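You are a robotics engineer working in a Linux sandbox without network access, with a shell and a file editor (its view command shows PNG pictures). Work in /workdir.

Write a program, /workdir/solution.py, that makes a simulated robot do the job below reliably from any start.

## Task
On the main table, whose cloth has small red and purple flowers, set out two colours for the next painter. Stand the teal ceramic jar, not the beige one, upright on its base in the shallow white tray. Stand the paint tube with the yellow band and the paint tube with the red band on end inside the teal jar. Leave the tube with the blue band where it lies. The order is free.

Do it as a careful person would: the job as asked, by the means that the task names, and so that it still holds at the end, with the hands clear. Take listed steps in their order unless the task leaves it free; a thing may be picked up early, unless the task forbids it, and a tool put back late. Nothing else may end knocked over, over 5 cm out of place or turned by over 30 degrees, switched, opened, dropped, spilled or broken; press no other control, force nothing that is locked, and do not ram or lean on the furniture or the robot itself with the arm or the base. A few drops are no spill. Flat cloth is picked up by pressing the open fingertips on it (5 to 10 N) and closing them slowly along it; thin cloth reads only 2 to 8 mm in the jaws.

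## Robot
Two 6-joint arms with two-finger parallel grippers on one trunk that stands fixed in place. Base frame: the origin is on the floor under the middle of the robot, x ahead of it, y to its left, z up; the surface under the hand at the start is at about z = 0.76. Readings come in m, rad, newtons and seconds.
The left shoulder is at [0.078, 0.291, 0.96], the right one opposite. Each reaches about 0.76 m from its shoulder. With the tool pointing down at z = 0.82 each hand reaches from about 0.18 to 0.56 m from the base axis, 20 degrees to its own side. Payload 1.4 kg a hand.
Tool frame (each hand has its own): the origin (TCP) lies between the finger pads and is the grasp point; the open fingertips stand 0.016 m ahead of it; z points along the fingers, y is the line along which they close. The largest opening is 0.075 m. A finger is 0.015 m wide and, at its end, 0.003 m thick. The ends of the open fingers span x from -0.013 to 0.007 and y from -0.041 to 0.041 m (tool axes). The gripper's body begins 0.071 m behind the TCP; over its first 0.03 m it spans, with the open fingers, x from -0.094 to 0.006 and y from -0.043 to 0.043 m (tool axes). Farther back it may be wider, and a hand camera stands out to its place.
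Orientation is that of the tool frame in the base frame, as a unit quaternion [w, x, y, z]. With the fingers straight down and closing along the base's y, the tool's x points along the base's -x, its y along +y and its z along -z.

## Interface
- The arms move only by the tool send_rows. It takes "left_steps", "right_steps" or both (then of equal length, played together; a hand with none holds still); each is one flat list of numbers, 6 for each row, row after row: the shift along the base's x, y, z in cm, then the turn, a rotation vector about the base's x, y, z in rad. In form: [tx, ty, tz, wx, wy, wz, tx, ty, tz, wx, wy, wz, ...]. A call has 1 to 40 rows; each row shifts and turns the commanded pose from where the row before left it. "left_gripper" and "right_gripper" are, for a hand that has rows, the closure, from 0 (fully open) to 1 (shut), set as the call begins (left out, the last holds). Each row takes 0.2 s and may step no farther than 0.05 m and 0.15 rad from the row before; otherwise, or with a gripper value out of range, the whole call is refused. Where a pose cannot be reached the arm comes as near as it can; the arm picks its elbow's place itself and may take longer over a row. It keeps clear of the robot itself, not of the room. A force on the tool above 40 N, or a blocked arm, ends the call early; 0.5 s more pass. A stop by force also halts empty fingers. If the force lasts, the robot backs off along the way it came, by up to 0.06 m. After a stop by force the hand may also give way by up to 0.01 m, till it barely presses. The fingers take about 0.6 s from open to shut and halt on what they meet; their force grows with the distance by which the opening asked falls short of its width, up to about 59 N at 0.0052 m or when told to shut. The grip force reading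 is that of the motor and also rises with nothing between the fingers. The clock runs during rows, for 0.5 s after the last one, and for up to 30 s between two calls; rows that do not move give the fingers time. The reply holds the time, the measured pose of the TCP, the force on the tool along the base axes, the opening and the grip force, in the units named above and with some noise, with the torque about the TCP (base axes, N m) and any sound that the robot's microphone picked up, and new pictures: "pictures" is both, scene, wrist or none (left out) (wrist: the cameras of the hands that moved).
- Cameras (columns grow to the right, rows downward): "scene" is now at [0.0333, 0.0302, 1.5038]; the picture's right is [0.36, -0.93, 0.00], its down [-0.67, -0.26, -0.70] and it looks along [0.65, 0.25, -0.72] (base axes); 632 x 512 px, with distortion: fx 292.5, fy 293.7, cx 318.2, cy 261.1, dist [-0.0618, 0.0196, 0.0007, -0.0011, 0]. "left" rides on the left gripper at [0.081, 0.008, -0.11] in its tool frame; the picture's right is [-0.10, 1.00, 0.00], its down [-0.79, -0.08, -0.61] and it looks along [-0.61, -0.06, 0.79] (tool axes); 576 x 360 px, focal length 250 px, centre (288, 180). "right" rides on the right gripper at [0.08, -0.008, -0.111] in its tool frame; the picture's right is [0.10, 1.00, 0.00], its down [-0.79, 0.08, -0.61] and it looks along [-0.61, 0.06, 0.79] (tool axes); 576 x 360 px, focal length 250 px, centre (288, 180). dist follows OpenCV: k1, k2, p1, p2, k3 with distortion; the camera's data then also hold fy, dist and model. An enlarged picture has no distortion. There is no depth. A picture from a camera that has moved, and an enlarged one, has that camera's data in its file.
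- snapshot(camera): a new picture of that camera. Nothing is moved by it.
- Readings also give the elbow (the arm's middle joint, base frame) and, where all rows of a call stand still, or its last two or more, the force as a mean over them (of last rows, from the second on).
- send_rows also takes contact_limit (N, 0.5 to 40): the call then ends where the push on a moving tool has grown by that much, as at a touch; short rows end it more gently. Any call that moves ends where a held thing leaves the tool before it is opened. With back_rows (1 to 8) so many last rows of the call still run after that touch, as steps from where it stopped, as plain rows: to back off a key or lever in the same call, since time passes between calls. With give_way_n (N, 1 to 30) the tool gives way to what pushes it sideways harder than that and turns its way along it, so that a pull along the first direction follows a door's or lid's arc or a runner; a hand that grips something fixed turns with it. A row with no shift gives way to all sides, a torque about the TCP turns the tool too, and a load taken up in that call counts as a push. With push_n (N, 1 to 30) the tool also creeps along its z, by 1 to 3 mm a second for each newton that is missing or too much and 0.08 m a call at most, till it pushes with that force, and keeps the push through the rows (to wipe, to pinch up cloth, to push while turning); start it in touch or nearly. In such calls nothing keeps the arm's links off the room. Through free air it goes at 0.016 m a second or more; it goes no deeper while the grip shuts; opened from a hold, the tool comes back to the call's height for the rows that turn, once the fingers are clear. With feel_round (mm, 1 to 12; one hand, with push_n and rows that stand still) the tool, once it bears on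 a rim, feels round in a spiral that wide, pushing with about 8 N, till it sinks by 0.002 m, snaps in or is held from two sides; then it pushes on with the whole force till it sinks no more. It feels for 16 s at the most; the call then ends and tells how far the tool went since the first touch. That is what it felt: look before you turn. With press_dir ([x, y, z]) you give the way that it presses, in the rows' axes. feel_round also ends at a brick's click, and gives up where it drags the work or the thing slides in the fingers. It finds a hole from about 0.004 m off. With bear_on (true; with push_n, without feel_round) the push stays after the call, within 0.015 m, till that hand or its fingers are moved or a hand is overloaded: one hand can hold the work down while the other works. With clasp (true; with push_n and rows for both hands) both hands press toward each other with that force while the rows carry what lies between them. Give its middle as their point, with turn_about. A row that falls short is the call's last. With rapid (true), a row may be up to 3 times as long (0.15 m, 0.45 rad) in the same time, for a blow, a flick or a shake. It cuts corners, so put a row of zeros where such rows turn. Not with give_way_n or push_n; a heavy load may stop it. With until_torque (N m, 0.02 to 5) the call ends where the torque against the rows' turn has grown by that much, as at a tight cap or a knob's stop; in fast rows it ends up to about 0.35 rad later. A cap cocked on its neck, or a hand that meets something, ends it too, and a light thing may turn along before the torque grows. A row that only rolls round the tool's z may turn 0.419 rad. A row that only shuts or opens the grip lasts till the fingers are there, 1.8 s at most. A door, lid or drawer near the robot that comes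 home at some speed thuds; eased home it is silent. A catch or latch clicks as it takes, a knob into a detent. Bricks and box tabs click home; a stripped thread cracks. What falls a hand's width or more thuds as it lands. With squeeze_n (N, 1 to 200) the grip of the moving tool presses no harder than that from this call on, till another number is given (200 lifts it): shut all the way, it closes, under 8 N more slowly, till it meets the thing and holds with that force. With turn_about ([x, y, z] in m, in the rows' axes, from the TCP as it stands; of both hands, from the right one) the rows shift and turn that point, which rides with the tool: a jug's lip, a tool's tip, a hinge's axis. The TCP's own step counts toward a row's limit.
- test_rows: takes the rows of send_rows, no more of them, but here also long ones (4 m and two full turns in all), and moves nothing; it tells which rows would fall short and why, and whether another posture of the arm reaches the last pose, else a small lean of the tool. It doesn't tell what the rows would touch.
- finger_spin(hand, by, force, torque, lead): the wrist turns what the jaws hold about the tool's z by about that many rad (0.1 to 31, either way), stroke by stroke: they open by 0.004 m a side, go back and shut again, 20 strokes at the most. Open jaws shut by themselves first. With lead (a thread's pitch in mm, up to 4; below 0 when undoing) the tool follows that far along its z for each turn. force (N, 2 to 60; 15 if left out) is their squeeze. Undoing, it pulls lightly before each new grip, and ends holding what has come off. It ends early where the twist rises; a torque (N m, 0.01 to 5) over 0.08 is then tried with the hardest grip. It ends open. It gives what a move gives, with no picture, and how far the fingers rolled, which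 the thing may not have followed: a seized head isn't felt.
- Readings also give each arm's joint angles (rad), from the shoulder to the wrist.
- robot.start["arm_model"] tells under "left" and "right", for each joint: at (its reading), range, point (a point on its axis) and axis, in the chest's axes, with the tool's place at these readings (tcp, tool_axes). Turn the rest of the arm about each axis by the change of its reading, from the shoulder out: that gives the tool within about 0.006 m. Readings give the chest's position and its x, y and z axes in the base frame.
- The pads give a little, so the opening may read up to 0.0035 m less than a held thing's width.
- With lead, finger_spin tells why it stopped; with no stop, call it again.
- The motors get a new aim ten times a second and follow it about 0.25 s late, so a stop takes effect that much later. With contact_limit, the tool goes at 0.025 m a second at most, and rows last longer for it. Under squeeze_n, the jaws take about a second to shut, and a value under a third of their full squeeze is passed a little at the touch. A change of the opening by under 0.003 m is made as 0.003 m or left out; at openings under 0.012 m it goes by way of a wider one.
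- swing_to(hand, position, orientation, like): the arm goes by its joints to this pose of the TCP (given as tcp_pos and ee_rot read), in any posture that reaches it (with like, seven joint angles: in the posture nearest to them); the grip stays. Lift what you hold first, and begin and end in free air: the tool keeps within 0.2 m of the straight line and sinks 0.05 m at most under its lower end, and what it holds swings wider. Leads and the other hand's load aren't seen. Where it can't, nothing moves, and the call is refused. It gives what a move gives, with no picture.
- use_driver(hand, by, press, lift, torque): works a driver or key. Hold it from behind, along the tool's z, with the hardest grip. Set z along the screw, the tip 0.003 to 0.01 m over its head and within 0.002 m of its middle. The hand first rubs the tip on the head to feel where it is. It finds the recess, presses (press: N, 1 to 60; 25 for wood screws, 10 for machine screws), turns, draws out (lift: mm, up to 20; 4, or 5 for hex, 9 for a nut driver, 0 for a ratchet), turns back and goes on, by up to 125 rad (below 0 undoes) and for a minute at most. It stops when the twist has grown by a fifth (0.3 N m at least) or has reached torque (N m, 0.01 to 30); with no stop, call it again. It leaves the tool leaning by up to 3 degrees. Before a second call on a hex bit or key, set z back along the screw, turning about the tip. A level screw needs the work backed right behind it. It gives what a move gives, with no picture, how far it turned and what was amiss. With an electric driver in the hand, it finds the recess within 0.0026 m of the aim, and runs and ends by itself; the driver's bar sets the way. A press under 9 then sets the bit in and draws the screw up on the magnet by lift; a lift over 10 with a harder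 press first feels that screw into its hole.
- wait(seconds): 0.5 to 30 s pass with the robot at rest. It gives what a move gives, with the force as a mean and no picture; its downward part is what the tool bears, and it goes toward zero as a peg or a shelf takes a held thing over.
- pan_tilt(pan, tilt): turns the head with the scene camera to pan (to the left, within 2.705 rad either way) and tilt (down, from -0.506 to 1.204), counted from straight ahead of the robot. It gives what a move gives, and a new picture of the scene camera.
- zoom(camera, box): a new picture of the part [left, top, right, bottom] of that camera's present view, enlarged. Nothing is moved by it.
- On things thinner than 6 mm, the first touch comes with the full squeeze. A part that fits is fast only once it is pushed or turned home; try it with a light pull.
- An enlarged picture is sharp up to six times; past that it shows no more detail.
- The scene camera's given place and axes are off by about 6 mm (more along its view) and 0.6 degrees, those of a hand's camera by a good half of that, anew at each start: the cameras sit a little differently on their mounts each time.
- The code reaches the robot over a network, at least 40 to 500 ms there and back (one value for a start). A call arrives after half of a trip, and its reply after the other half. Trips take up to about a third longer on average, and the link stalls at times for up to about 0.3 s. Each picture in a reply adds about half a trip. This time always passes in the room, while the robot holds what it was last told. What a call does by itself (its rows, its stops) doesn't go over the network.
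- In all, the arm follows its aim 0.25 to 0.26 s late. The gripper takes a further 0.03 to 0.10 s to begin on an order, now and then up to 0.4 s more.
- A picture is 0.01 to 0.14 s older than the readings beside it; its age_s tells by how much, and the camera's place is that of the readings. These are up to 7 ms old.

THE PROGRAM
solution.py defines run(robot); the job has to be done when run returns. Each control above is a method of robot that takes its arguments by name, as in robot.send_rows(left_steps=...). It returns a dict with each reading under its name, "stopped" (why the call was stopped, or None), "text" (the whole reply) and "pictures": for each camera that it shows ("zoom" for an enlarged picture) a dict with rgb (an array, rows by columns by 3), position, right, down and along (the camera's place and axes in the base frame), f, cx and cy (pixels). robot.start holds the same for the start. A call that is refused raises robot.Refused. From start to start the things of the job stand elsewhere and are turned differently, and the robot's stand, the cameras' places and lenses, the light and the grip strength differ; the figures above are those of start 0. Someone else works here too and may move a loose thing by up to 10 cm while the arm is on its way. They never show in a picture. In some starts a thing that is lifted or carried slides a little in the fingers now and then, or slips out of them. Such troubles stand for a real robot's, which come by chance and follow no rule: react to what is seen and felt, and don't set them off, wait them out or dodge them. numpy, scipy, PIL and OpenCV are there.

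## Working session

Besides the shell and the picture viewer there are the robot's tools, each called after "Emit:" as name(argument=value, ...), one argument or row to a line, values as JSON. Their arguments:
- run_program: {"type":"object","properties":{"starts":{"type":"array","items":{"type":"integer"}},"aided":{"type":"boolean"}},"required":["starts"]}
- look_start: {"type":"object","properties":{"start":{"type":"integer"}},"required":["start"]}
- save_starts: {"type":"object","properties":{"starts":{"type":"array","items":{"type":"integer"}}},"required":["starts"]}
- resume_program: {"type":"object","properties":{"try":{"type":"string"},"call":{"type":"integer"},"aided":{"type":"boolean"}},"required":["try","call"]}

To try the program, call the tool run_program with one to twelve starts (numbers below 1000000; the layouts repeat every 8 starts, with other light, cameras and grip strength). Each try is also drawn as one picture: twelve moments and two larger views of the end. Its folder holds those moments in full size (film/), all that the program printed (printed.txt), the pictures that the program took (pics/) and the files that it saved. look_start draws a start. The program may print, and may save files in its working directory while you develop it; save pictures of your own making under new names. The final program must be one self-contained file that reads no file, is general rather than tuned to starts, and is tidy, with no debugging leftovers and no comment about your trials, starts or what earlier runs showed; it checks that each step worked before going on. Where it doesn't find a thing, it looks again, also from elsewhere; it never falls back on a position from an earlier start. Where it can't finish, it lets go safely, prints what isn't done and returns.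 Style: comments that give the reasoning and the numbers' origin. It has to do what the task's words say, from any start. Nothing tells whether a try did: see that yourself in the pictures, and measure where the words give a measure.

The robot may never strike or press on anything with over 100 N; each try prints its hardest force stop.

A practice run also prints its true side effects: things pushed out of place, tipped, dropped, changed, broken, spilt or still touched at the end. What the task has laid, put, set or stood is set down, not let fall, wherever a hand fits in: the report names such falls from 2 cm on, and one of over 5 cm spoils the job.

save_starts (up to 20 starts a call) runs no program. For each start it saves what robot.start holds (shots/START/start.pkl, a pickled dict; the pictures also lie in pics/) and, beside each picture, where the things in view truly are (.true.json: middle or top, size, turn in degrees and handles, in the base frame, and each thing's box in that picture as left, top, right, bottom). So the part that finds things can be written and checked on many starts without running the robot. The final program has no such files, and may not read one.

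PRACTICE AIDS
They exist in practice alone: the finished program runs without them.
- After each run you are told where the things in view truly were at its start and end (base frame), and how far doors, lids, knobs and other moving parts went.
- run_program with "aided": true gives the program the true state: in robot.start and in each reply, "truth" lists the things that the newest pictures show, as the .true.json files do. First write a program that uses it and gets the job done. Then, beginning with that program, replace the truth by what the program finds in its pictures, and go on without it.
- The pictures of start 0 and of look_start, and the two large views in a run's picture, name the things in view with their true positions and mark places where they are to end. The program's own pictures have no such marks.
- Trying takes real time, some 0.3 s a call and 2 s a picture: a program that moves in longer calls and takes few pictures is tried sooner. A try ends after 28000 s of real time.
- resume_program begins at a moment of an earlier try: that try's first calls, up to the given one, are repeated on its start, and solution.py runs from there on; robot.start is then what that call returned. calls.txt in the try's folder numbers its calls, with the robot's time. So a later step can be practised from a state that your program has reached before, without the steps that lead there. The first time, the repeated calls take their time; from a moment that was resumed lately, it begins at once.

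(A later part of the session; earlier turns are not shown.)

```bash
cd /workdir && cat src/d_arm.py
```

```text
# ---------------------------------------------------------------- the arms

OPEN = 0.075
TIP = np.array([0.001, 0, 0.016])         # middle of the fingers' ends, in the tool frame
TIP_CORNER = np.array([0.007, 0, 0.016])  # their corner on the camera's side


def finger_points(opening):
    """The fingers' edges in the tool frame, as enlarged side views show them.

    A finger is a wedge: straight on the camera's side, sloping at 45 degrees on the
    other, and a quarter of its length thick.
    """
    back = np.linspace(0, 0.075, 16)      # distance from the tip
    points = [np.c_[0.007 - across * (0.012 + back),
                    sign * (opening / 2 + outer * (0.0025 + 0.25 * back)), TIP[2] - back]
              for across in np.linspace(0, 1, 5) for outer in (0, 1) for sign in (-1, 1)]
    return np.vstack(points)


def body_points():
    """The gripper's body, the wrist and the camera, in the tool frame."""
    boxes = (((-0.094, -0.043, -0.101), (0.006, 0.043, -0.071)),
             ((-0.125, -0.035, -0.2), (0.02, 0.035, -0.14)),
             ((0.0, -0.015, -0.125), (0.07, 0.015, -0.11)),
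             ((0.066, -0.02, -0.125), (0.095, 0.02, -0.097)))
    return np.vstack([list(itertools.product(*np.linspace(a, b, 5).T)) for a, b in boxes])


BODY = body_points()


def eased(rows):
    """Shares of a way that begin and end gently, and step no faster than `rows` even ones."""
    return (1 - np.cos(np.linspace(0, np.pi, int(rows * np.pi / 2) + 1)[1:])) / 2


class Arm:
    """One arm: its kinematics, and what is known of how far its readings are off."""

    JOINTS = [0, 1, 3, 4, 5, 6]     # the third of the seven readings is a dummy
    ELBOW = 2
    STIFFNESS = np.array([80, 80, 80, 10, 10, 10])     # N m a radian, by the sag under a load

    def __init__(self, start, side):
        self.side, self.sign = side, 1 if side == "left" else -1
        model = start["arm_model"][side]
        chest = Pose(start["chest position"], np.transpose(start["chest axes"]))
        self.zero = np.array(model["at"])[self.JOINTS]
        self.low, self.high = np.array(model["range"])[self.JOINTS].T
        # The forearm has a crook: the arm is straight where the elbow reads 0.24. Near
        # that, a millimetre of reach swings the joints about and the hand jumps.
        self.low[self.ELBOW] = 0.4
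        self.axes = np.array([unit(chest.R @ model["axis"][j]) for j in self.JOINTS])
        self.points = chest(model["point"])[self.JOINTS]
        self.home = chest @ Pose(model["tcp"],
                                 Rotation.from_matrix(np.transpose(model["tool_axes"])).as_matrix())
        self.sightings = []          # (joint angles, true pose minus reading)
        self.read(start)
        self.command = self.reading
        self.given_mount = self.reading.inv() @ View(start["pictures"][side]).pose
        self.mount = self.given_mount
        self.load = None             # the thing in the fingers ...
        self.hold = None             # ... and its pose in the tool frame

    def read(self, reply):
        w, x, y, z = reply[self.side + "_ee_rot"]
        self.reading = Pose(reply[self.side + "_tcp_pos"],
                            Rotation.from_quat([x, y, z, w]).as_matrix())
        self.q = np.array(reply[self.side + "_joint angles"])[self.JOINTS]
        self.width = reply[self.side + "_width"]
        self.grip_force = reply[self.side + "_finger_force"]

    def forward(self, q):
        """The tool's pose at joint angles q, and its Jacobian."""
        link, axes, points = Pose(), [], []
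        for axis, point, angle in zip(self.axes, self.points, q - self.zero):
            axes.append(link.R @ axis)
            points.append(link(point))
            R = turn(axis * angle)
            link = link @ Pose(point - R @ point, R)
        tool = link @ self.home
        return tool, np.c_[np.cross(axes, tool.p - np.array(points)), axes].T

    def inverse(self, pose, q=None):
        """The joint angles that come nearest to a pose, and how far short they fall."""
        if q is None:
            swing = (self.azimuth(pose.p) - self.azimuth(self.home.p)) * self.axes[0, 2]
            q = np.array([self.zero[0] + swing, 0.7, 1.4, 0.4, 1.57, 0.0])
        weight = np.array([1, 1, 1, 0.2, 0.2, 0.2])      # a radian counts as 0.2 m
        for _ in range(60):
            tool, J = self.forward(q)
            miss, J = pose.minus(tool) * weight, J * weight[:, None]
            if norm(miss) < 1e-4:
                break
            step = J.T @ np.linalg.solve(J @ J.T + (2e-5 + 0.02 * norm(miss)) * np.eye(6), miss)
            q = np.clip(q + step * min(1, 0.5 / np.abs(step).max()),
                        self.low + 0.01, self.high - 0.01)
        return q, norm(miss)

    def azimuth(self, point):
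        return bearing(point - self.points[0])

    def distance(self, point):
        return norm((point - self.points[0])[:2])

    def reaches(self, pose, bend=0.6):
        """Whether the true pose can be taken, with enough bend of the elbow to correct it."""
        q, short = self.inverse(self.as_read(pose))
        return (short < 5e-4 and q[self.ELBOW] > bend
                and min((q - self.low).min(), (self.high - q).min()) > 0.06)

    def error_causes(self, q):
        """What each cause of error does to the tool's pose at q, at its usual size."""
        tool, J = self.forward(q)
        zero, one = np.zeros((3, 3)), np.eye(3)
        return np.hstack([
            J * [0.008, 0.008, 0.008, 0.012, 0.012, 0.012],         # joints' zeros
            J * J[2] * 0.03,                                        # sag, with gravity's lever
            np.vstack([tool.R, zero]) * 0.004, np.vstack([zero, tool.R]) * 0.05,   # the hand's seat
            np.vstack([one, zero]) * 0.01,                          # the map's shift ...
            np.r_[np.cross(UP, tool.p), UP][:, None] * 0.01])       # ... and turn

    def error(self, q):
        """True pose minus reading at q: a Gaussian process over all the sightings."""
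        if not self.sightings:
            return np.zeros(6)
        angles = np.array([s[0] for s in self.sightings] + [q])
        causes = np.vstack([self.error_causes(a) for a in angles])
        # What the causes leave over: 1.5 mm and 0.3 degrees, alike within half a radian.
        rest = np.diag(np.repeat([0.0015, 0.005], 3) ** 2)
        alike = np.exp(-((angles[:, None] - angles) ** 2).sum(2) / 0.5)
        cover = causes @ causes.T + np.kron(alike, rest)
        # The joints' play has changed since the older sightings: the last one counts most.
        noise = np.kron(np.diag([0.5] * (len(self.sightings) - 1) + [0.01]), rest)
        seen = np.concatenate([s[1] for s in self.sightings])
        return cover[-6:, :-6] @ np.linalg.solve(cover[:-6, :-6] + noise, seen)

    def sighted(self, camera, reading, q):
        """Takes note of where the hand's camera truly was at a reading."""
        error = (camera @ self.mount.inv()).minus(reading)
        # Sightings from nearly the same posture are replaced; the newest ten suffice.
        self.sightings = [s for s in self.sightings if norm(s[0] - q) > 0.15][-9:] + [(q, error)]

    def tool(self):
        """The tool's true pose."""
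        return self.reading.plus(self.error(self.q))

    def as_read(self, pose):
        """What the readings will say when the tool truly has this pose."""
        return pose.plus(-self.error(self.inverse(pose)[0]))

    def opening(self, width):
        """The order that opens the fingers so far."""
        return {self.side + "_gripper": float(np.clip(1 - width / OPEN, 0, 1))}

    def aims(self):
        """The joint angles of the commanded pose."""
        return self.inverse(self.command, self.q)[0]

    def points_at_risk(self):
        """The hand and what it holds, in the tool frame."""
        load = [self.hold(self.load.surface()[::3])] if self.load else []
        return np.vstack([finger_points(self.width)[::2], BODY, *load])

    def take(self, thing):
        """Notes that the fingers hold a thing, which is where it was last seen."""
        self.load, self.hold = thing, self.tool().inv() @ thing.pose

    def fit_mount(self, views):
        """Shifts the camera's given mount so that the open fingertips lie where it sees them."""
        # The fingers stand still in the pictures; only they are dark in all of them.
        grey = np.max([view.rgb.max(2) for view in views], 0)
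        view, rays = copy.copy(views[0]), []
        view.pose = self.mount
        for sign in (-1, 1):
            x, y = view.project([0, sign * OPEN / 2, TIP[2]]).astype(int) - 30
            crop = cv2.resize(grey[y:y + 90, x:x + 60], None, fx=4, fy=4,
                              interpolation=cv2.INTER_CUBIC)
            dark, light = np.percentile(crop, (8, 80))
            _, labels, stats, _ = cv2.connectedComponentsWithStats(
                (crop < 0.6 * dark + 0.4 * light).astype(np.uint8))
            rows, columns = np.nonzero(labels == 1 + np.argmax(stats[1:, cv2.CC_STAT_AREA]))
            rays.append(view.rays([x + (columns[rows < rows.min() + 8].mean() - 1.5) / 4,
                                   y + (rows.min() - 2) / 4]))
        # The tips' middles are the opening and a finger's thickness apart: that gives the range.
        far = np.linalg.lstsq(np.c_[-rays[0], rays[1]], [0, OPEN + 0.004, 0], rcond=None)[0]
        seen = self.mount.p + (far[0] * rays[0] + far[1] * rays[1]) / 2
        # The camera sees the tips' corners; blur takes 1.5 mm off them.
        shift = TIP_CORNER - [0.0005, 0, 0.0015] - seen
        print("  mount", self.side, np.round(shift * 1000, 1))
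        if norm(shift) < 0.025:       # five times the usual error: beyond it, a false sighting
            self.mount = self.mount.moved(shift)


class Body:
    """The robot's controls, in true poses: moves, grips and located pictures."""

    def __init__(self, robot, things):
        self.robot, self.things = robot, things
        self.arms = [Arm(robot.start, side) for side in HANDS]
        self.overview = View(robot.start["pictures"]["scene"])
        self.scene_error = np.zeros(6)
        self.cloth = None

    def note(self, reply):
        for arm in self.arms:
            arm.read(reply)
        return reply

    def play(self, paths, **options):
        """Sends the arms' commands through lists of poses. Returns why it stopped, if it did."""
        length = max(map(len, paths.values()))
        rows = {arm: [] for arm in paths}
        for k in range(length):
            poses = {arm: path[min(k, len(path) - 1)] for arm, path in paths.items()}
            steps = {arm: pose.minus(arm.command) for arm, pose in poses.items()}
            # A row may step 0.05 m and 0.15 rad at the most.
            parts = 1 + int(max(max(norm(s[:3]) / 0.048, norm(s[3:]) / 0.145)
                                for s in steps.values()))
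            for arm in paths:
                rows[arm] += [steps[arm] * [100, 100, 100, 1, 1, 1] / parts] * parts
                arm.command = poses[arm]
        for first in range(0, len(rows[arm]), 40):
            steps = {arm.side + "_steps": np.ravel(rows[arm][first:first + 40]).tolist()
                     for arm in paths}
            reply = self.note(self.robot.send_rows(**steps, **options))
            if reply["stopped"] or "out of reach" in reply["text"]:
                for arm in paths:
                    arm.command = arm.reading
                print("  stopped", reply["stopped"] or "out of reach")
                return reply["stopped"] or "out of reach"
        return None

    def move(self, paths, **options):
        stopped = self.play(paths, **options)
        if stopped:
            raise Retry(f"a move ended early ({stopped})")

    def clearance(self, points, but=()):
        """The least distance from points to the things that lie or stand on the table."""
        but = [*but, *(arm.load for arm in self.arms)]
        others = [t.pose(t.surface()) for t in self.things if t.pose is not None and t not in but]
        if not others:
            return 0.1
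        return min(cKDTree(np.vstack(others)).query(points, distance_upper_bound=0.1)[0].min(), 0.1)

    def route(self, arm, goal, step):
        """Rows that turn the joints evenly, in an arc as high as the things ask for.

        A straight line, instead, may run a joint into its end.
        """
        start, end = arm.aims(), arm.inverse(arm.as_read(goal))[0]
        midway, hand = (start + end) / 2, arm.points_at_risk()

        def poses(shares):
            return [arm.forward(start + (end - start) * k + 4 * k * (1 - k) * bulge)[0]
                    for k in shares]

        for lift in (0, 0.04, 0.08, 0.14):
            bulge = arm.inverse(arm.forward(midway)[0].moved(UP * lift), midway)[0] - midway
            fine = poses(np.linspace(0, 1, 21))
            swept = [pose.plus(arm.error(midway))(hand) for pose in fine[::2]]
            gaps = [min(self.clearance(points), points[:, 2].min() - TABLE) for points in swept]
            # The hand trails its command by a centimetre or two.
            if min(gaps) > min(0.035, 0.9 * gaps[0], 0.9 * gaps[-1]):
                break
        print("  route", arm.side, lift, np.round([gaps[0], min(gaps), gaps[-1]], 3))
        rate = np.array([b.minus(a) for a, b in zip(fine, fine[1:])]) * 20
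        # A row of `step` metres may turn by 3.5 times as many radians.
        rows = max(norm(rate[:, :3], axis=1).max(), norm(rate[:, 3:], axis=1).max() / 3.5) / step
        return poses(eased(rows + 1))

    def travel(self, goals, **options):
        """A long move through the air, of one arm or both; slower with a load."""
        self.move({arm: self.route(arm, goal, 0.025 if arm.load else 0.038)
                   for arm, goal in goals.items()}, **options)

    def line(self, arm, goal, step=0.012):
        """A straight move. The joints' aims keep their lead, which carries the load."""
        lead = arm.aims() - arm.q
        change = arm.as_read(goal).minus(arm.reading)
        rows = int(max(norm(change[:3]), norm(change[3:]) / 4) / step) + 1
        path, start, q = [], arm.forward(arm.q)[0], arm.q
        for share in eased(rows):
            q = arm.inverse(start.plus(change * share), q)[0]
            path.append(arm.forward(np.clip(q + lead, arm.low, arm.high))[0])
        # A stretched arm swings on for about a second, by more than its readings show.
        self.move({arm: path + path[-1:] * (5 if q[arm.ELBOW] < 0.8 else 1)})

    def settle(self, arm, goal, within=0.002, step=0.012, tries=5):
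        """A straight move, repeated till the joints' friction leaves it close enough."""
        for attempt in range(tries):
            miss = goal.minus(arm.tool())
            if norm(miss[:3]) < within and norm(miss[3:]) < deg(2.5):
                break
            # Later corrections are damped: a sticking joint breaks loose with a jump.
            self.line(arm, arm.tool().plus(miss * (0.7 if attempt else 1)), step)
        return norm(goal.p - arm.tool().p)

    def home_in(self, arm, aim, within, rounds=5):
        """Moves to the pose that aim() takes from a new picture, till one shows it reached.

        The joints have play, so the readings alone do not tell where a small move has ended.
        """
        for _ in range(rounds):
            goal = aim()
            print("  off", (1000 * (arm.tool().p - goal.p)).round(1))
            if norm(goal.p - arm.tool().p) < within:
                return
            self.settle(arm, goal, 0.8 * within, 0.008)
        if norm(aim().p - arm.tool().p) > 2 * within:
            raise Retry("the hand does not get to its place")

    def rise(self, arm, height, step=0.012):
        """Lifts till the hand has truly risen: friction swallows up to 3 cm of a move."""
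        goal = arm.tool().moved(UP * (height + 0.006))
        for _ in range(8):       # at full stretch the hand can rise only if it draws back, too
            if arm.inverse(arm.as_read(goal))[0][arm.ELBOW] < 0.8:
                goal = goal.moved(-0.005 * heading(arm.azimuth(goal.p)))
        for _ in range(5):
            if goal.p[2] - arm.tool().p[2] < 0.012:
                return
            self.line(arm, goal, step)
        raise Retry("the hand does not rise")

    def back_off(self, arm):
        """Draws the open fingers straight back from what lies between them."""
        self.line(arm, arm.tool().moved(-0.07 * arm.tool().R[:, 2]), 0.015)

    def bear(self, arm, weight):
        """Winds the soft joints up to carry a weight, or unwinds them, with the hand at rest."""
        aims, lead = arm.aims(), arm.forward(arm.q)[1][2] * weight / arm.STIFFNESS
        self.move({arm: [arm.forward(np.clip(aims + lead * k, arm.low, arm.high))[0]
                         for k in np.linspace(0.2, 1, 5)]})

    def grip(self, arm, opening, squeeze=200):
        """Sets the fingers' opening, standing still while they move (0.6 s, gently 1 s)."""
        self.play({arm: [arm.command] * (4 if squeeze == 200 else 6)}, squeeze_n=squeeze,
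                  **arm.opening(opening))

    def turn_head(self, pan, tilt):
        reply = self.note(self.robot.pan_tilt(pan=pan, tilt=tilt))
        self.overview = self.scene_view(reply["pictures"]["scene"])

    def scene_view(self, picture):
        view = View(picture)
        view.pose = view.pose.plus(self.scene_error)
        return view

    def enlarge(self, camera, whole, point, half):
        """An enlarged picture of the part within half metres of a point."""
        width, height = whole.size
        x = np.clip(half / whole.pixel_size(point), width / 12, width / 2 - 1)
        y = x * height / width
        u, v = np.clip(whole.project(point), (x, y), (width - x, height - y))
        box = [int(u - x), int(v - y), int(u + x), int(v + y)]
        return self.robot.zoom(camera=camera, box=box)["pictures"]["zoom"]

    def scene(self, point, half):
        return self.scene_view(self.enlarge("scene", self.overview, point, half))

    def hand_view(self, arm):
        """A picture from a hand's camera, located by the cloth where enough of it shows."""
        view = View(self.robot.snapshot(camera=arm.side)["pictures"][arm.side])
        arm.reading = view.pose @ arm.given_mount.inv()      # newer than the last move's
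        view.pose = arm.tool() @ arm.mount
        view.matches = self.cloth.locate(view)
        if view.matches:
            arm.sighted(view.pose, arm.reading, arm.q)
        return view

    def hand_closeup(self, arm, whole, point, half):
        view = View(self.enlarge(arm.side, whole, point, half))
        view.pose = whole.pose
        return view
```

```bash
cd /workdir && sed -n 1,300p src/e_job.py
```

```text
# ---------------------------------------------------------------- the job

SQUEEZE = 8       # N on a tube: foil dents under more, and under less the fingers creep
CRADLE = 0.033    # the opening that takes its shoulder in, with 5 mm to spare on each side
LEAN = deg(5)     # of a tube as it is let go, so that it tips to a known side
GAP = 0.012       # under it then: any deeper, and the fingers would fill the jar's mouth
STEPS = 6         # the job takes three steps; the others are for setbacks


class Job(Body):

    def __init__(self, robot):
        self.jar, self.tray = Jar(), Tray()
        self.tubes = [Tube("yellow"), Tube("red")]
        super().__init__(robot, [self.jar, self.tray, *self.tubes, Tube("blue")])
        self.inside = set()        # the tubes that stand in the jar

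    # ------------------------------------------------------------ looking

    def park(self, *arms):
        """Beside the robot and high, the hands hide nothing of the table from the head."""
        goals = {arm: Pose([0.25, 0.47 * arm.sign, 1.0], tool_axes(0.7 * arm.sign, 0.25))
                 for arm in arms or self.arms}
        for arm, goal in goals.items():
            if norm(goal.p - arm.tool().p) > 0.05:
                self.travel({arm: goal})

    def table_views(self):
        """Four enlarged pictures, of about 1 mm a pixel, cover all that the arms reach."""
        return [self.scene(np.array([x, y, TABLE]), 0.31)
                for x, y in ((0.75, 0.17), (0.75, -0.25), (0.38, 0.17), (0.38, -0.22))]

    def in_tray(self, point, margin=0.0):
        """Whether a point lies over the tray's floor, by a margin."""
        return self.tray.pose is not None and np.all(
            np.abs(self.tray.pose.inv()(point)[:2]) < Tray.INSIDE - margin)

    def resting(self, thing, pose):
        """The like pose in which the thing rests on the cloth, or on the tray's floor."""
        thing.pose = thing.level(pose)
        raised = thing is not self.tray and self.in_tray(thing.middle())
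        return thing.pose.moved(UP * Tray.FLOOR * raised)

    def search(self, thing, views):
        """Finds a thing that rests on the table or in the tray; its pose is None if it is not."""
        last, found = thing.pose, [(0.0, None)]
        for view in views:
            if last is not None and view.shows(view.project(last.p), 40):
                thing.pose = self.resting(thing, last)
                found.append((thing.fit([view], ON_TABLE), thing.pose))
        if max(f[0] for f in found) < 0.6:
            for view in views:
                for guess in thing.guesses(view):
                    thing.pose = self.resting(thing, guess)
                    if view.shows(view.project(thing.middle())):
                        found.append((thing.fit([view], ON_TABLE, thing.SEARCH), thing.pose))
        thing.quality, thing.pose = max(found, key=lambda f: f[0])
        if thing.quality < 0.42:
            thing.pose = None
        return thing.pose is not None

    def survey(self, views):
        """Finds all the things, and maps the cloth between them."""
        for thing in [self.tray, *(t for t in self.things if t is not self.tray)]:
            if thing not in [arm.load for arm in self.arms]:
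                self.search(thing, views)
        self.cloth = Cloth(views)
        for thing in self.things:
            if thing.pose is not None:
                self.cloth.cut_out(views[0], thing.pose(thing.corners()))
        print("  survey", *[f"{t.name[:3]} {(1000*t.middle()).round()} {np.degrees(bearing(t.pose.R[:,0])):.0f} {t.quality:.2f};" for t in self.things if t.pose is not None])

    def calibrate(self):
        """Maps the cloth, and finds by it the errors of the cameras' mounts and of the arms."""
        self.park()
        self.turn_head(0.0, 0.9)
        views = self.table_views()
        self.survey(views)
        shots = []
        looks = {arm: [View(self.robot.start["pictures"][arm.side])] for arm in self.arms}
        for x, y, z, azimuth, tilt in ((0.36, 0.17, 0.97, -0.3, 0.0), (0.45, 0.13, 0.97, -0.2, 0.55)):
            self.travel({arm: Pose([x, y * arm.sign, z], tool_axes(azimuth * arm.sign, tilt))
                         for arm in self.arms}, left_gripper=0.0, right_gripper=0.0)
            self.note(self.robot.wait(seconds=0.5))
            for arm in self.arms:
                view = self.hand_view(arm)
                looks[arm].append(view)
                if view.matches:
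                    shots.append((arm, arm.reading, arm.q, view))
        for arm in self.arms:
            arm.fit_mount(looks[arm])
            arm.sightings = []

        # Seen from a head that leans other than it is said to, the map is skewed, and the
        # hands' pictures do not quite fit it. The lean that makes them fit is the true one.
        eye, starts = self.overview.pose.p, [shot[3].pose for shot in shots]

        def misfit(x):
            gaps = [x[:2] / 0.02]
            for (*_, view), start, step in zip(shots, starts, x[2:].reshape(-1, 6)):
                view.pose = start.plus(step)
                rays = (view.matches[0] - eye) @ turn([x[0], x[1], 0]).T
                points = eye + rays * (TABLE - eye[2]) / rays[:, 2:]
                gaps.append((view.project(points) - view.matches[1]).ravel())
            return np.concatenate(gaps)

        x = least_squares(misfit, np.zeros(2 + 6 * len(shots)), loss="cauchy", f_scale=0.5,
                          x_scale=0.002).x
        misfit(x)
        self.correct_scene(views, [0, 0, 0, x[0], x[1], 0])
        # The head's height sets the map's scale; the tray's known size gives it.
        scale = 1.0
        if self.search(self.tray, views):
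            best = min(views, key=lambda v: norm(v.project(self.tray.middle()) - np.divide(v.size, 2)))
            scale = np.clip(self.tray.seen_scale(best) or 1.0, 0.97, 1.03)
        below = np.array([eye[0], eye[1], TABLE])
        self.correct_scene(views, [*((eye - below) * (1 / scale - 1)), 0, 0, 0])
        for arm, reading, q, view in shots:
            arm.sighted(Pose(below + (view.pose.p - below) / scale, view.pose.R), reading, q)
        self.survey(views)
        print("  scene", np.degrees(x[:2]).round(2), round(scale, 4), len(shots))

    def correct_scene(self, views, step):
        self.scene_error += step
        for view in views + [self.overview]:
            view.pose = view.pose.plus(np.array(step))

    def look_from_hands(self, thing):
        """Looks for a thing that the head does not see, with the hands' cameras."""
        for arm in self.arms:
            for x, y, azimuth in ((0.36, 0.15, -0.3), (0.45, 0.38, -0.3), (0.5, 0.02, 0.1)):
                self.travel({arm: Pose([x, y * arm.sign, 0.99], tool_axes(azimuth * arm.sign, 0.2))})
                if self.search(thing, [self.hand_view(arm)]):
                    self.park(arm)
                    return True
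            self.park(arm)
        return False

    def nearest_arm(self, *things):
        return min(self.arms, key=lambda arm: max(arm.distance(t.pose.p) for t in things))

    def other(self, arm):
        return self.arms[arm is self.arms[0]]

    def count_tubes(self):
        """Looks down into the jar and counts the caps; the bands are hidden from there."""
        jar, arm = self.jar, self.nearest_arm(self.jar)
        mouth = jar.pose(UP * Jar.HEIGHT)
        azimuth = arm.azimuth(mouth)
        # The camera looks past the fingers, so only a hand rolled aside lets it look down.
        R = tool_axes(azimuth, deg(30), deg(15) * arm.sign) @ turn(UP * deg(90) * arm.sign)
        eye = mouth + UP * 0.19 - 0.03 * heading(azimuth)
        self.travel({arm: Pose(eye - R @ arm.mount.p, R)}, **arm.opening(OPEN))
        view = self.hand_closeup(arm, self.hand_view(arm), mouth, 0.09)
        self.park(arm)
        print("  peek", jar.pose.p.tolist(), view.pose.p.tolist(), rotvec(view.pose.R).tolist())
        return len(self.inside)

    # ------------------------------------------------------------ the jar

    def rim_grip(self, arm):
        """The pose that pinches the jar's wall at one side, and its depth under the rim.

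        The jar is wider than the fingers open, so one finger goes into it. The farther off
        it stands, the flatter the hand has to lie. The fingers' straight edges then dip under
        the rim along a chord, which has to be short enough for the inner one to fit the curve.
        """
        mouth, offset = self.jar.pose(UP * Jar.HEIGHT), Jar.TOP - 0.004
        lean = aligning(UP, self.jar.pose.R[:, 2])
        azimuth = arm.azimuth(mouth) + arm.sign * np.arcsin(offset / arm.distance(mouth))
        ahead = heading(azimuth)
        for tilt in deg(np.arange(40, 76)):
            # Best centred on the wall's widest place; at full stretch the tips only just get there.
            past, before = (np.interp(tilt, deg([40, 52, 62, 75]), ends) for ends in
                            ([0.011, 0.017, 0.017, 0.002], [0.014, 0.021, 0.021, 0.03]))
            depth = (past + before) / np.tan(tilt)
            corner = arm.sign * offset * np.cross(UP, ahead) + past * ahead - UP * depth
            R = lean @ tool_axes(azimuth, tilt)
            grip = Pose(mouth + lean @ corner - R @ TIP_CORNER, R)
            if arm.reaches(grip, 0.8 if tilt < deg(64) else 0.62):
                print("  tilt", np.degrees(tilt).round(), depth.round(4))
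                return grip, depth
        return None, None

    def steer_by_jar(self, arm, doubt):
        """Takes the hand's true place from the jar: a flat hand's camera sees no cloth."""
        view, jar = self.hand_view(arm), self.jar
        known = jar.pose
        quality = jar.fit([view], (doubt, doubt, doubt / 2, 0, 0, 0), doubt)
        shift, jar.pose = known.p - jar.pose.p, known
        print("  jar seen", round(quality, 2), np.round(1000 * shift, 1), bool(view.matches), arm.q[2])
        if quality < 0.5 or norm(shift) > 0.03:
            raise Retry("the jar is not where it was")
        arm.sighted(view.pose.moved(shift), arm.reading, arm.q)

    def pick_jar(self, arm):
        grip, depth = self.rim_grip(arm)
        if grip is None:
            raise Retry("the jar is out of reach")
        back = -heading(arm.azimuth(grip.p))
        self.travel({arm: grip.moved(UP * 0.06 + back * 0.1)}, **arm.opening(0.045))
        for above, within, doubt in ((0.028, 0.012, 0.02), (0.014, 0.005, 0.012)):
            self.steer_by_jar(arm, doubt)
            grip, depth = self.rim_grip(arm)
            if grip is None:
                raise Retry("the jar is out of reach")
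            self.settle(arm, grip.moved(UP * (depth + above)), within)
        for _ in range(3):
            self.steer_by_jar(arm, 0.006)
            miss = grip.p - arm.tool().p
            print("  miss", (1000 * miss).round(1))
            if norm(miss) < 0.007 and miss[2] > -0.003:
                break
            self.settle(arm, grip, 0.003, step=0.006, tries=3)
        self.grip(arm, 0)
        print("  width", arm.width, arm.grip_force)
        if not 0.002 < arm.width < 0.02:
            raise Retry("the fingers missed the jar's wall")
        arm.take(self.jar)
        self.bear(arm, Jar.WEIGHT)

    def see_held_jar(self, arm):
        """The hand's camera tells how the jar hangs in the fingers, the head's where both are."""
        jar, view = self.jar, self.hand_view(arm)
        jar.pose = before = arm.tool() @ arm.hold
        if jar.fit([view], (0.005, 0.005, 0.005, 0.1, 0.1, 0), 0.014) > 0.5:
            arm.take(jar)
        print("  held", round(jar.quality, 2), (1000 * jar.pose.minus(before)).round(), arm.width)
        jar.pose = before = arm.tool() @ arm.hold
        scene = self.scene(jar.pose.p, 0.19)
        if jar.fit([scene], (0.02, 0.02, 0.001, 0.03, 0.03, 0), 0.02) > 0.5:
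            arm.sighted(jar.pose @ arm.hold.inv() @ arm.mount, arm.reading, arm.q)
        print("  head", round(jar.quality, 2), (1000 * jar.pose.minus(before)).round(), jar.pose.p, jar.pose.R[:, 2])
        return scene

    def jar_goal(self, arm, spot):
        """The tool's pose at which the held jar stands upright at a spot."""
        now = arm.tool() @ arm.hold
        swing = turn(UP * (arm.azimuth(spot) - arm.azimuth(now.p)))
        return Pose(spot, swing @ aligning(now.R[:, 2], UP) @ now.R) @ arm.hold.inv()

    def set_jar_down(self, arm, spot):
        goal = self.jar_goal(arm, spot)
        self.settle(arm, goal.moved(UP * 0.012), 0.005, step=0.008, tries=3)
        self.line(arm, goal, 0.004)
        # As the joints unwind the hand sinks, till the jar's whole weight is on its base.
        self.bear(arm, -Jar.WEIGHT)
        print("  down", (1000 * arm.tool().minus(goal)).round())
        self.jar.pose, arm.load = arm.tool() @ arm.hold, None
        self.grip(arm, 0.03)
        self.rise(arm, 0.06)

    def move_jar(self):
        tray, arm = self.tray, self.nearest_arm(self.jar, self.tray)
        self.pick_jar(arm)
        self.jar_home = self.jar.pose.p
        # The base has to clear the tray's rim, though the arm droops by 2 cm on its way.
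        height = Tray.HEIGHT + 0.03
        self.rise(arm, height)
        self.see_held_jar(arm)
        self.rise(arm, TABLE + height - self.jar.pose.p[2])
        for _ in range(3):
            self.settle(arm, self.jar_goal(arm, tray.pose(UP * height)), 0.008, 0.015, tries=3)
            known = tray.pose
            if not self.search(tray, [self.see_held_jar(arm)]):
                tray.pose = known
                if not self.search(tray, self.table_views()):
                    raise Retry("the tray is not where it was")
            print("  tray", tray.quality, tray.pose.p)
            if norm(tray.pose.p - known.p) < 0.02:
                break
        self.set_jar_down(arm, tray.pose(UP * Tray.FLOOR))

    # ------------------------------------------------------------ the tubes

    @staticmethod
    def tube_grip(tube, tilt, side, reverse, opening):
        """The pose that takes a lying tube by its band, where it balances.

        The fingers go as deep as leaves their lowest corner 2 mm above the tube's underside.
        None, if they then do not get past its axis.
        """
        R = tool_axes(bearing(-tube.pose.R[:, 0]) + np.pi * reverse, tilt, side)
        drop = -((finger_points(opening) - [0, 0, TIP[2]]) @ R[2]).min()
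        bite = (0.007 - drop) / -R[2, 2]
        return Pose(tube.middle() - R @ [0, 0, TIP[2] - bite], R) if bite > 0 else None

    def choose_tube_grip(self, arm, tube, reverse):
        """The plainest grip that is in reach and clear of other things, and its clearance."""
        best = (0.0, None)
        angles = itertools.product(np.arange(-12, 45, 4), np.arange(-18, 19, 6))
        for tilt, side in deg(sorted(angles, key=lambda a: abs(a[0] - 14) + 2.5 * abs(a[1]))):
            for opening in (0.044, 0.034):
                style = (tilt, side, reverse, opening)
                grip = self.tube_grip(tube, *style)
                if grip is None:
                    continue
                if not (arm.reaches(grip, 0.75) and arm.reaches(grip.moved(UP * 0.07), 0.5)):
                    break
                gap = self.clearance(grip(np.vstack([finger_points(opening), BODY])), [tube])
```

```bash
cd /workdir && sed -n 300,600p src/e_job.py; cat src/z_dev.py; cat dv.py
```

```text
                gap = self.clearance(grip(np.vstack([finger_points(opening), BODY])), [tube])
                if gap > 0.005:
                    return gap, style
                best = max(best, (gap, style), key=lambda b: b[0])
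        return best

    def pick_tube(self, arm, tube, style):
        print("  style", arm.side, np.degrees(style[:2]).round(), style[2:])
        self.travel({arm: self.tube_grip(tube, *style).moved(UP * 0.07)}, **arm.opening(style[3]))

        def aim():
            before, whole = tube.middle(), self.hand_view(arm)
            quality = tube.fit([self.hand_closeup(arm, whole, before, 0.07)], ON_TABLE)
            print("  tube seen", round(quality, 2), np.round(1000 * (tube.middle() - before), 1), bool(whole.matches))
            if quality < 0.35:
                raise Retry(f"the {tube.name} is not where it was")
            return self.tube_grip(tube, *style)

        self.settle(arm, aim().moved(UP * 0.026), 0.0025, 0.008)
        self.home_in(arm, aim, 0.002)
        self.grip(arm, 0, SQUEEZE)
        print("  width", arm.width, arm.grip_force)
        if not 0.02 < arm.width < 0.033:
            raise Retry(f"the fingers missed the {tube.name}")
        arm.take(tube)
        arm.hold.p[1] -= arm.tool().inv()(tube.middle())[1]      # closing has centred it
        self.rise(arm, 0.06)

    def see_held_tube(self, holder, looker):
        """Fits the tube in the air, to the head's picture and that of a hand's camera."""
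        tube, whole = holder.load, self.hand_view(looker)
        tube.pose = before = holder.tool() @ holder.hold
        views = [self.scene(tube.middle(), 0.08),
                 self.hand_closeup(looker, whole, tube.middle(), 0.09)]
        tube.fit(views, (0.01, 0.01, 0.01, 0.15, 0.15, 0.15), 0.014)
        change = tube.pose.minus(before)
        print("  in air", round(tube.quality, 2), np.round(1000 * change[:3], 1), np.round(np.degrees(change[3:]), 1), bool(whole.matches), holder.width)
        if tube.quality < 0.3:
            raise Retry(f"the {tube.name} is not as it should be in the fingers")
        holder.take(tube)
        return whole

    def lay_tube(self, arm, picker):
        """Lays the held tube on the free cloth before the robot, pointing away from picker."""
        tube = arm.load
        spots = [np.array([x, y, 0]) for y in (-0.04, 0.04, -0.12, 0.12) for x in (0.39, 0.43)]
        for swing, spot in itertools.product(deg([0, 30, -30, 60, -60, 90, -90, 135, -135, 180]),
                                             spots):
            lying = tube.lying(spot, picker.azimuth(spot) + np.pi + swing)
            goal = lying @ arm.hold.inv()
            if (arm.reaches(goal) and arm.reaches(goal.moved(UP * 0.06))
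                    and self.clearance(goal(arm.points_at_risk())) > 0.025):
                break
        self.travel({arm: goal.moved(UP * 0.06)})
        self.hand_view(arm)
        self.settle(arm, goal.moved(UP * 0.002), 0.003, step=0.008)
        tube.pose, arm.load = lying, None
        self.grip(arm, 0.04)
        self.rise(arm, 0.07)

    @staticmethod
    def shoulder_grip(rake, flip, short=0.0):
        """The pose, in the tube's frame, that holds it from the cap's end, 12 mm past the shoulder.

        One finger is under the tube and one on top; flip (1 or -1) tells which. On the thinner
        cap or crimp the fingers' squeeze would not be held to its limit.
        """
        R = np.c_[[0, -flip, 0], flip * UP, [-1, 0, 0]] @ turn([0, -rake, 0])
        # The hand is so high that the lower finger all but touches the shoulder.
        return Pose([Tube.SHOULDER - 0.012 + short, 0, CRADLE / 2 - Tube.RADIUS - 0.001] - R @ TIP, R)

    def offer(self, giver, taker):
        """A pose of the tube, aslant on its crimp, that suits both arms, and the taker's grip.

        Raked by 25 degrees the fingers fit the jar's mouth best; a far jar asks for more.
        """
        spot = self.jar.pose(UP * 0.09)
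        for rake in deg(np.arange(25, 44, 2)):
            R = tool_axes(taker.azimuth(spot), rake)
            if taker.reaches(Pose(spot - R @ TIP, R), 0.7):
                break
        giving_hand = giver.hold.inv()(np.vstack([finger_points(0.046), BODY]))
        for flip in (taker.sign, -taker.sign):
            grip = self.shoulder_grip(rake, flip)
            gap = cKDTree(giving_hand).query(grip(BODY))[0].min()
            print("  hands", flip, gap)
            if gap < 0.015:
                continue
            hands = np.vstack([giving_hand, grip(np.vstack([finger_points(CRADLE), BODY]))])
            for slope, swing, x, y in itertools.product(deg([28, 36]), (0.0, 0.4, -0.4),
                                                        (0.42, 0.37), (-0.04, 0.04, -0.12)):
                foot = np.array([x, y * taker.sign, TABLE + Tube.REST * np.cos(slope)])
                yaw = taker.azimuth(foot) + np.pi + swing
                pose = Pose(foot, turn(UP * yaw) @ turn([0, -slope, 0]))
                if (self.clearance(pose(hands)) > 0.03 and pose(hands)[:, 2].min() > TABLE + 0.015
                        and giver.reaches(pose @ giver.hold.inv(), 0.8)
                        and all(taker.reaches(pose @ self.shoulder_grip(rake, flip, short), 0.8)
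                                for short in (0, 0.07))):
                    print("  offer", np.degrees([rake, slope]).round(), flip, swing, x, y)
                    return pose, (rake, flip)
        return None

    def hand_over(self, giver, taker, offered, style):
        """The other hand takes the tube from its end: only so does it reach the jar's floor.

        Two hands' squeezes together would burst it. So the giver leans it from the cloth onto
        the taker's lower finger, and lets go before the taker shuts.
        """
        tube = giver.load
        self.travel({giver: offered.moved(UP * 0.035) @ giver.hold.inv()})

        def lean():
            self.see_held_tube(giver, giver)
            return offered @ giver.hold.inv()

        def cradle(short=0.0):
            self.see_held_tube(giver, taker)
            return tube.pose @ self.shoulder_grip(*style, short)

        self.home_in(giver, lean, 0.002)
        self.travel({taker: tube.pose @ self.shoulder_grip(*style, 0.07)}, **taker.opening(CRADLE))
        self.settle(taker, cradle(0.038), 0.002, 0.008)
        self.home_in(taker, cradle, 0.002)
        print("  foot", tube.pose.p)
        giver.load = None
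        self.grip(giver, 0.046)
        self.grip(taker, 0, SQUEEZE)
        print("  width", taker.width, taker.grip_force)
        if not 0.016 < taker.width < 0.028:
            raise Retry(f"the other hand got no hold on the {tube.name}")
        taker.take(tube)
        print("  rest", self.see_held_tube(taker, taker) and "", (1000 * taker.hold([Tube.SHOULDER, 0, 0])).round(1))
        self.back_off(giver)
        self.park(giver)
        self.rise(taker, 0.04)

    def hanging(self, arm, foot, lean):
        """The tool's pose that has the held tube's flat end at foot, and its cap to one side.

        High up, where the arm's reach is shorter, the cap has to lean to the robot as well.
        """
        azimuth = arm.azimuth(foot)
        for back in deg(np.arange(0, 30, 2)):
            R = tool_axes(azimuth, deg(25))
            axis = turn(UP * azimuth) @ [-np.tan(back), np.tan(lean), 1]
            R = aligning(R @ arm.hold.R[:, 0], axis) @ R
            pose = Pose(foot - R @ arm.hold.p, R)
            if arm.reaches(pose, 0.7):
                return pose
        raise Retry("the jar is out of reach")

    def into_jar(self, arm, height):
        """The tool's pose on the way down into the jar, with the tube so high above its floor.

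        At the end the fingers are in the middle of the mouth. The first tube, let go, tips to
        the left wall; the second leans more, so that its foot comes down beside the first's.
        """
        lean = LEAN * (2 if self.inside else 1)
        foot = self.jar.pose(UP * (Jar.FLOOR + GAP))
        points = np.vstack([finger_points(arm.width + 0.005), arm.hold(arm.load.corners())])
        points = self.hanging(arm, foot, lean)(points) - self.jar.pose.p
        points = points[points[:, 2] < Jar.HEIGHT + 0.003]
        shifts = np.array(list(itertools.product(*[np.arange(-0.025, 0.025, 0.001)] * 2, [0])))
        excess = norm((points + shifts[:, None])[..., :2], axis=2) - self.jar.radius(points[:, 2])
        return self.hanging(arm, foot + shifts[excess.max(1).argmin()] + UP * (height - GAP), lean)

    def insert(self, arm):
        tube, jar = arm.load, self.jar
        self.see_held_tube(arm, arm)
        self.travel({arm: self.into_jar(arm, Jar.HEIGHT + 0.035)})
        for height, within in ((Jar.HEIGHT + 0.008, 0.006), (0.07, 0.003), (0.04, 0.002), (GAP, 0.003)):
            known = jar.pose
            view = self.see_held_tube(arm, arm) if height > 0.05 else self.hand_view(arm)
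            quality = jar.fit([view], ON_TABLE, 0.01)
            print("  jar", round(quality, 2), (1000 * (jar.pose.p - known.p)).round(1), bool(view.matches))
            if quality < 0.25:
                raise Retry("the jar is not where it was")
            print("  miss", self.settle(arm, self.into_jar(arm, height), within, 0.008, tries=3), arm.q[2])
        self.hand_view(arm)
        print("  foot", (1000 * jar.pose.inv()((arm.tool() @ arm.hold).p)).round(1))
        print("  hold", (1000 * arm.hold([Tube.SHOULDER, 0, 0])).round(1), arm.hold.R[:, 0])
        self.inside.add(tube)
        tube.pose = arm.load = None
        self.grip(arm, arm.width + 0.005)
        self.rise(arm, 0.07, 0.008)

    def fetch_tube(self, tube):
        """Picks a tube up as the handover needs it; failing that, in any way that is open."""
        taker = self.nearest_arm(self.jar)
        best = (0.0, None, None)
        for arm, reverse in itertools.product((self.other(taker), taker), (False, True)):
            gap, style = self.choose_tube_grip(arm, tube, reverse)
            best = max(best, (gap, style, arm), key=lambda b: b[0])
            if gap > 0.004:
                break
        _, style, arm = best
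        if style is None:
            raise Retry(f"no hand can get at the {tube.name}")
        self.pick_tube(arm, tube, style)
        return arm

    def stand_tube(self, holder):
        """Brings the held tube into the jar, or else lays it where it can be gripped better."""
        taker = self.nearest_arm(self.jar)
        giver = self.other(taker)
        by_its_end = holder.hold.R[2, 0] < -0.7
        if not by_its_end:
            offer = holder is giver and self.offer(giver, taker)
            if not offer:
                return self.lay_tube(holder, giver)
            self.hand_over(giver, taker, *offer)
            holder = taker
        self.insert(holder)

    # ------------------------------------------------------------ the whole

    def step(self):
        """Looks at the table and does the next thing. True if there is nothing left to do."""
        self.park()
        self.survey(self.table_views())
        for thing in (self.tray, self.jar):
            if thing.pose is None and not self.look_from_hands(thing):
                raise Retry(f"the {thing.name} is not to be seen")
        holder = next((arm for arm in self.arms if arm.load), None)
        if holder:
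            return self.stand_tube(holder)
        if not self.in_tray(self.jar.pose.p, Jar.FOOT):
            return self.move_jar()
        self.inside = {tube for tube in self.inside if tube.pose is None}
        gone = [tube for tube in self.tubes if tube.pose is None]
        if gone and self.count_tubes() >= len(gone):
            self.inside = set(gone)
        left = [tube for tube in self.tubes if tube not in self.inside]
        for tube in sorted(left, key=lambda t: t.pose is None):
            if tube.pose is None and not self.look_from_hands(tube):
                raise Retry(f"the {tube.name} is not to be seen")
            return self.stand_tube(self.fetch_tube(tube))
        return True

    def recover(self):
        """After a setback: notes what has been lost, sets the jar down, and frees the hands."""
        self.note(self.robot.wait(seconds=1.0))
        for arm in self.arms:
            print("  recover", arm.side, arm.load and arm.load.name, arm.width, arm.tool().p)
            if arm.load and arm.width < arm.load.THINNEST:
                arm.load.pose = arm.load = None
        for arm in self.arms:
            if arm.load is self.jar:
                self.set_jar_down(arm, self.jar_home)
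            elif not arm.load and arm.width < 0.03:
                self.grip(arm, 0.035)
        for arm in sorted(self.arms, key=lambda arm: arm.load is not None):
            if not arm.load and norm(arm.tool().p - self.other(arm).tool().p) < 0.12:
                self.back_off(arm)
                self.park(arm)
            elif arm.tool().p[2] < TABLE + Jar.HEIGHT + 0.04:
                self.rise(arm, 0.07)
            if arm.load:
                self.grip(arm, 0, SQUEEZE)

    def work(self):
        self.calibrate()
        failed = False
        for _ in range(STEPS):
            try:
                if failed:
                    self.recover()
                failed = False
                if self.step():
                    print("Done: the teal jar stands in the tray, with both tubes in it.")
                    self.scene(self.jar.middle(), 0.1)
                    return
            except (Retry, self.robot.Refused) as trouble:
                print("Setback:", trouble)
                failed = True
        print("Not done")


def run(robot):
    Job(robot).work()


_run = run
def run(robot):
    import pickle, traceback, sys, io
    np.set_printoptions(precision=4, suppress=True, linewidth=150)
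    log = [("start", {}, robot.start)]
    class Rec:
        start = robot.start; Refused = robot.Refused
        def __getattr__(self, name):
            def call(**kw):
                r = getattr(robot, name)(**kw); log.append((name, kw, r)); return r
            return call
    fits = []; plain = Thing.fit
    def fit(self, views, slack, search=0.008):
        b = self.pose; q = plain(self, views, slack, search)
        fits.append(dict(call=len(log) - 1, name=self.name, views=[(v.rgb, v.K, v.pose.p, v.pose.R) for v in views], before=(b.p, b.R), after=(self.pose.p, self.pose.R), slack=slack, search=search, q=q, by=sys._getframe(1).f_code.co_name))
        return q
    Thing.fit = fit
    out = sys.stdout; buf = io.StringIO()
    class Tee:
        def write(self, s): buf.write(s if s != "\n" else f"   [{len(log)-1}]\n")
        def flush(self): pass
    sys.stdout = Tee()
    try: _run(Rec())
    except Exception as e: print("  ", [f"{f.name}:{f.lineno}" for f in traceback.extract_tb(e.__traceback__)]); print(repr(e))
    sys.stdout = out
    open("out.txt", "w").write(buf.getvalue()); log[0][1]["fits"] = fits; pickle.dump(log, open("log.pkl", "wb"))
    print("\n".join(l for l in buf.getvalue().split("\n") if not l.startswith("  ") )[-700:])
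import pickle,numpy as np,cv2
import clean as S
from clean import *
np.set_printoptions(precision=4,suppress=True,linewidth=190)
def draw(view,things,im=None,col=(255,0,255)):
    im=view.rgb.copy() if im is None else im
    for t in things:
        if t.pose is None: continue
        if isinstance(t,Tray): L=[t.rim(25)[0]]
        else: L=[o[1][o[2]] for o in t.outlines(view)]
        if isinstance(t,Tube): L.append(t.section(0))
        for P in L:
            for u,v in view.project(t.pose(P)): cv2.circle(im,(int(round(u*4)),int(round(v*4))),3,col,-1,shift=2)
    return im
def grey(a): return np.dstack([(np.clip(a,0,1)*255).astype(np.uint8)]*3)
def save(name,ims,cols=3,scale=1.0):
    h=max(i.shape[0] for i in ims); w=max(i.shape[1] for i in ims); rows=-(-len(ims)//cols)
    M=np.zeros((rows*h,cols*w,3),np.uint8)
    for k,i in enumerate(ims): M[k//cols*h:k//cols*h+i.shape[0],k%cols*w:k%cols*w+i.shape[1]]=i
    cv2.imwrite(name,cv2.resize(M,None,fx=scale,fy=scale,interpolation=cv2.INTER_AREA)[...,::-1])
def load(run): return pickle.load(open(run+'/log.pkl','rb'))
def pic(L,i):
    p=L[i][2]['pictures']; return View(p[list(p)[0]])
class Replay:
    Refused=RuntimeError
    def __init__(s,L): s.L=L; s.start=L[0][2]; s.i=0
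    def __getattr__(s,name):
        def call(**kw):
            s.i+=1
            if s.i>=len(s.L) or s.L[s.i][0]!=name: raise StopIteration(f'{s.i} {name}')
            return s.L[s.i][2]
        return call
def calibrated(L):
    J=Job(Replay(L)); J.calibrate(); return J
def sview(J,L,i):
    p=L[i][2]['pictures']; return J.scene_view(p[list(p)[0]])
def mkview(rgb,K,p,R):
    v=View.__new__(View); v.rgb,v.K,v.pose,v.size,v.cues=rgb,K,Pose(p,R),rgb.shape[1::-1],{}; return v
def mkthing(name): return Jar() if 'jar' in name else Tray() if 'tray' in name else Tube(name.split()[0])
def fits(run): return load(run)[0][1]['fits']
def showfit(f,k=-1):
    v=mkview(*f['views'][k]); t=mkthing(f['name']); t.pose=Pose(*f['before']); im=draw(v,[t],col=(255,255,0)); t.pose=Pose(*f['after']); return draw(v,[t],im)
```

```bash
cd /workdir && cat t30.py; grep -l peek runs/*/out.txt | tr '\n' ' '; grep -c peek runs/04*/out.txt
```

```text
from dv import *
import sys
def capscore(view, jar):
    # top view of the plane of the shoulders, 0.5 mm a cell
    centre = jar.pose(UP*(Jar.FLOOR+0.097))
    cells=np.array([[0.0005,0,centre[0]-0.05],[0,0.0005,centre[1]-0.05],[0,0,1]])
    g=cv2.warpPerspective(view.cue("white"), view.homography(centre[2])@cells,(200,200),flags=cv2.INTER_LINEAR|cv2.WARP_INVERSE_MAP)
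    return g
L=load('runs/040_start1'); J=Job(Replay(L))
import io,contextlib
views=[]
o=Job.hand_closeup
def hc(self,arm,whole,point,half):
    v=o(self,arm,whole,point,half)
    if self.robot.i in (113,176): views.append((v,copy.copy(self.jar)))
    return v
Job.hand_closeup=hc
with contextlib.redirect_stdout(io.StringIO()): J.work()
ims=[]
for v,j in views:
    g=capscore(v,j); ims.append(grey(g))
    r=np.hypot(*np.mgrid[-24:25,-24:25])*0.5
    lg=np.log(g+0.05)
    disc=(r<5.5); rg=(r>8)&(r<10.5)
    s=cv2.filter2D(lg,-1,rg/rg.sum()-disc/disc.sum())
    ims.append(grey(s))
    print(s.max())
save('m.png',ims,4,1.6)
ims=[]
for v,j in views:
    g=capscore(v,j); ims.append(grey(g))
    lg=np.log(cv2.GaussianBlur(g,(0,0),0.7)+0.05)
    yy,xx=np.mgrid[:200,:200].astype(np.float32)
    best=[]
    for rad in (12.5,14):
        sc=[]
        for a in np.linspace(0,2*np.pi,24,endpoint=False):
            f=lambda r: cv2.remap(lg,xx+np.float32(r*np.cos(a)),yy+np.float32(r*np.sin(a)),cv2.INTER_LINEAR)
            sc.append(np.clip((f(rad+3)-f(rad-1))/0.3,-1,1))
        best.append(np.mean(sc,0))
    s=np.max(best,0)
    ims.append(grey(s))
    for k in range(4):
        _,m,_,p=cv2.minMaxLoc(s); print(round(m,2),p,end=' '); cv2.circle(s,p,24,0,-1)
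    print()
save('m.png',ims,4,1.6)
runs/032_start1/out.txt runs/040_start1/out.txt runs/041_start2/out.txt runs/041_start3/out.txt runs/041_start4/out.txt runs/041_start5/out.txt runs/041_start6/out.txt runs/044_start2/out.txt runs/046_start6/out.txt runs/040_start1/out.txt:2
runs/041_start0/out.txt:0
runs/041_start2/out.txt:2
runs/041_start3/out.txt:2
runs/041_start4/out.txt:2
runs/041_start5/out.txt:2
runs/041_start6/out.txt:2
runs/042_start2/out.txt:0
runs/044_start2/out.txt:3
runs/046_start2/out.txt:0
runs/046_start6/out.txt:4
```

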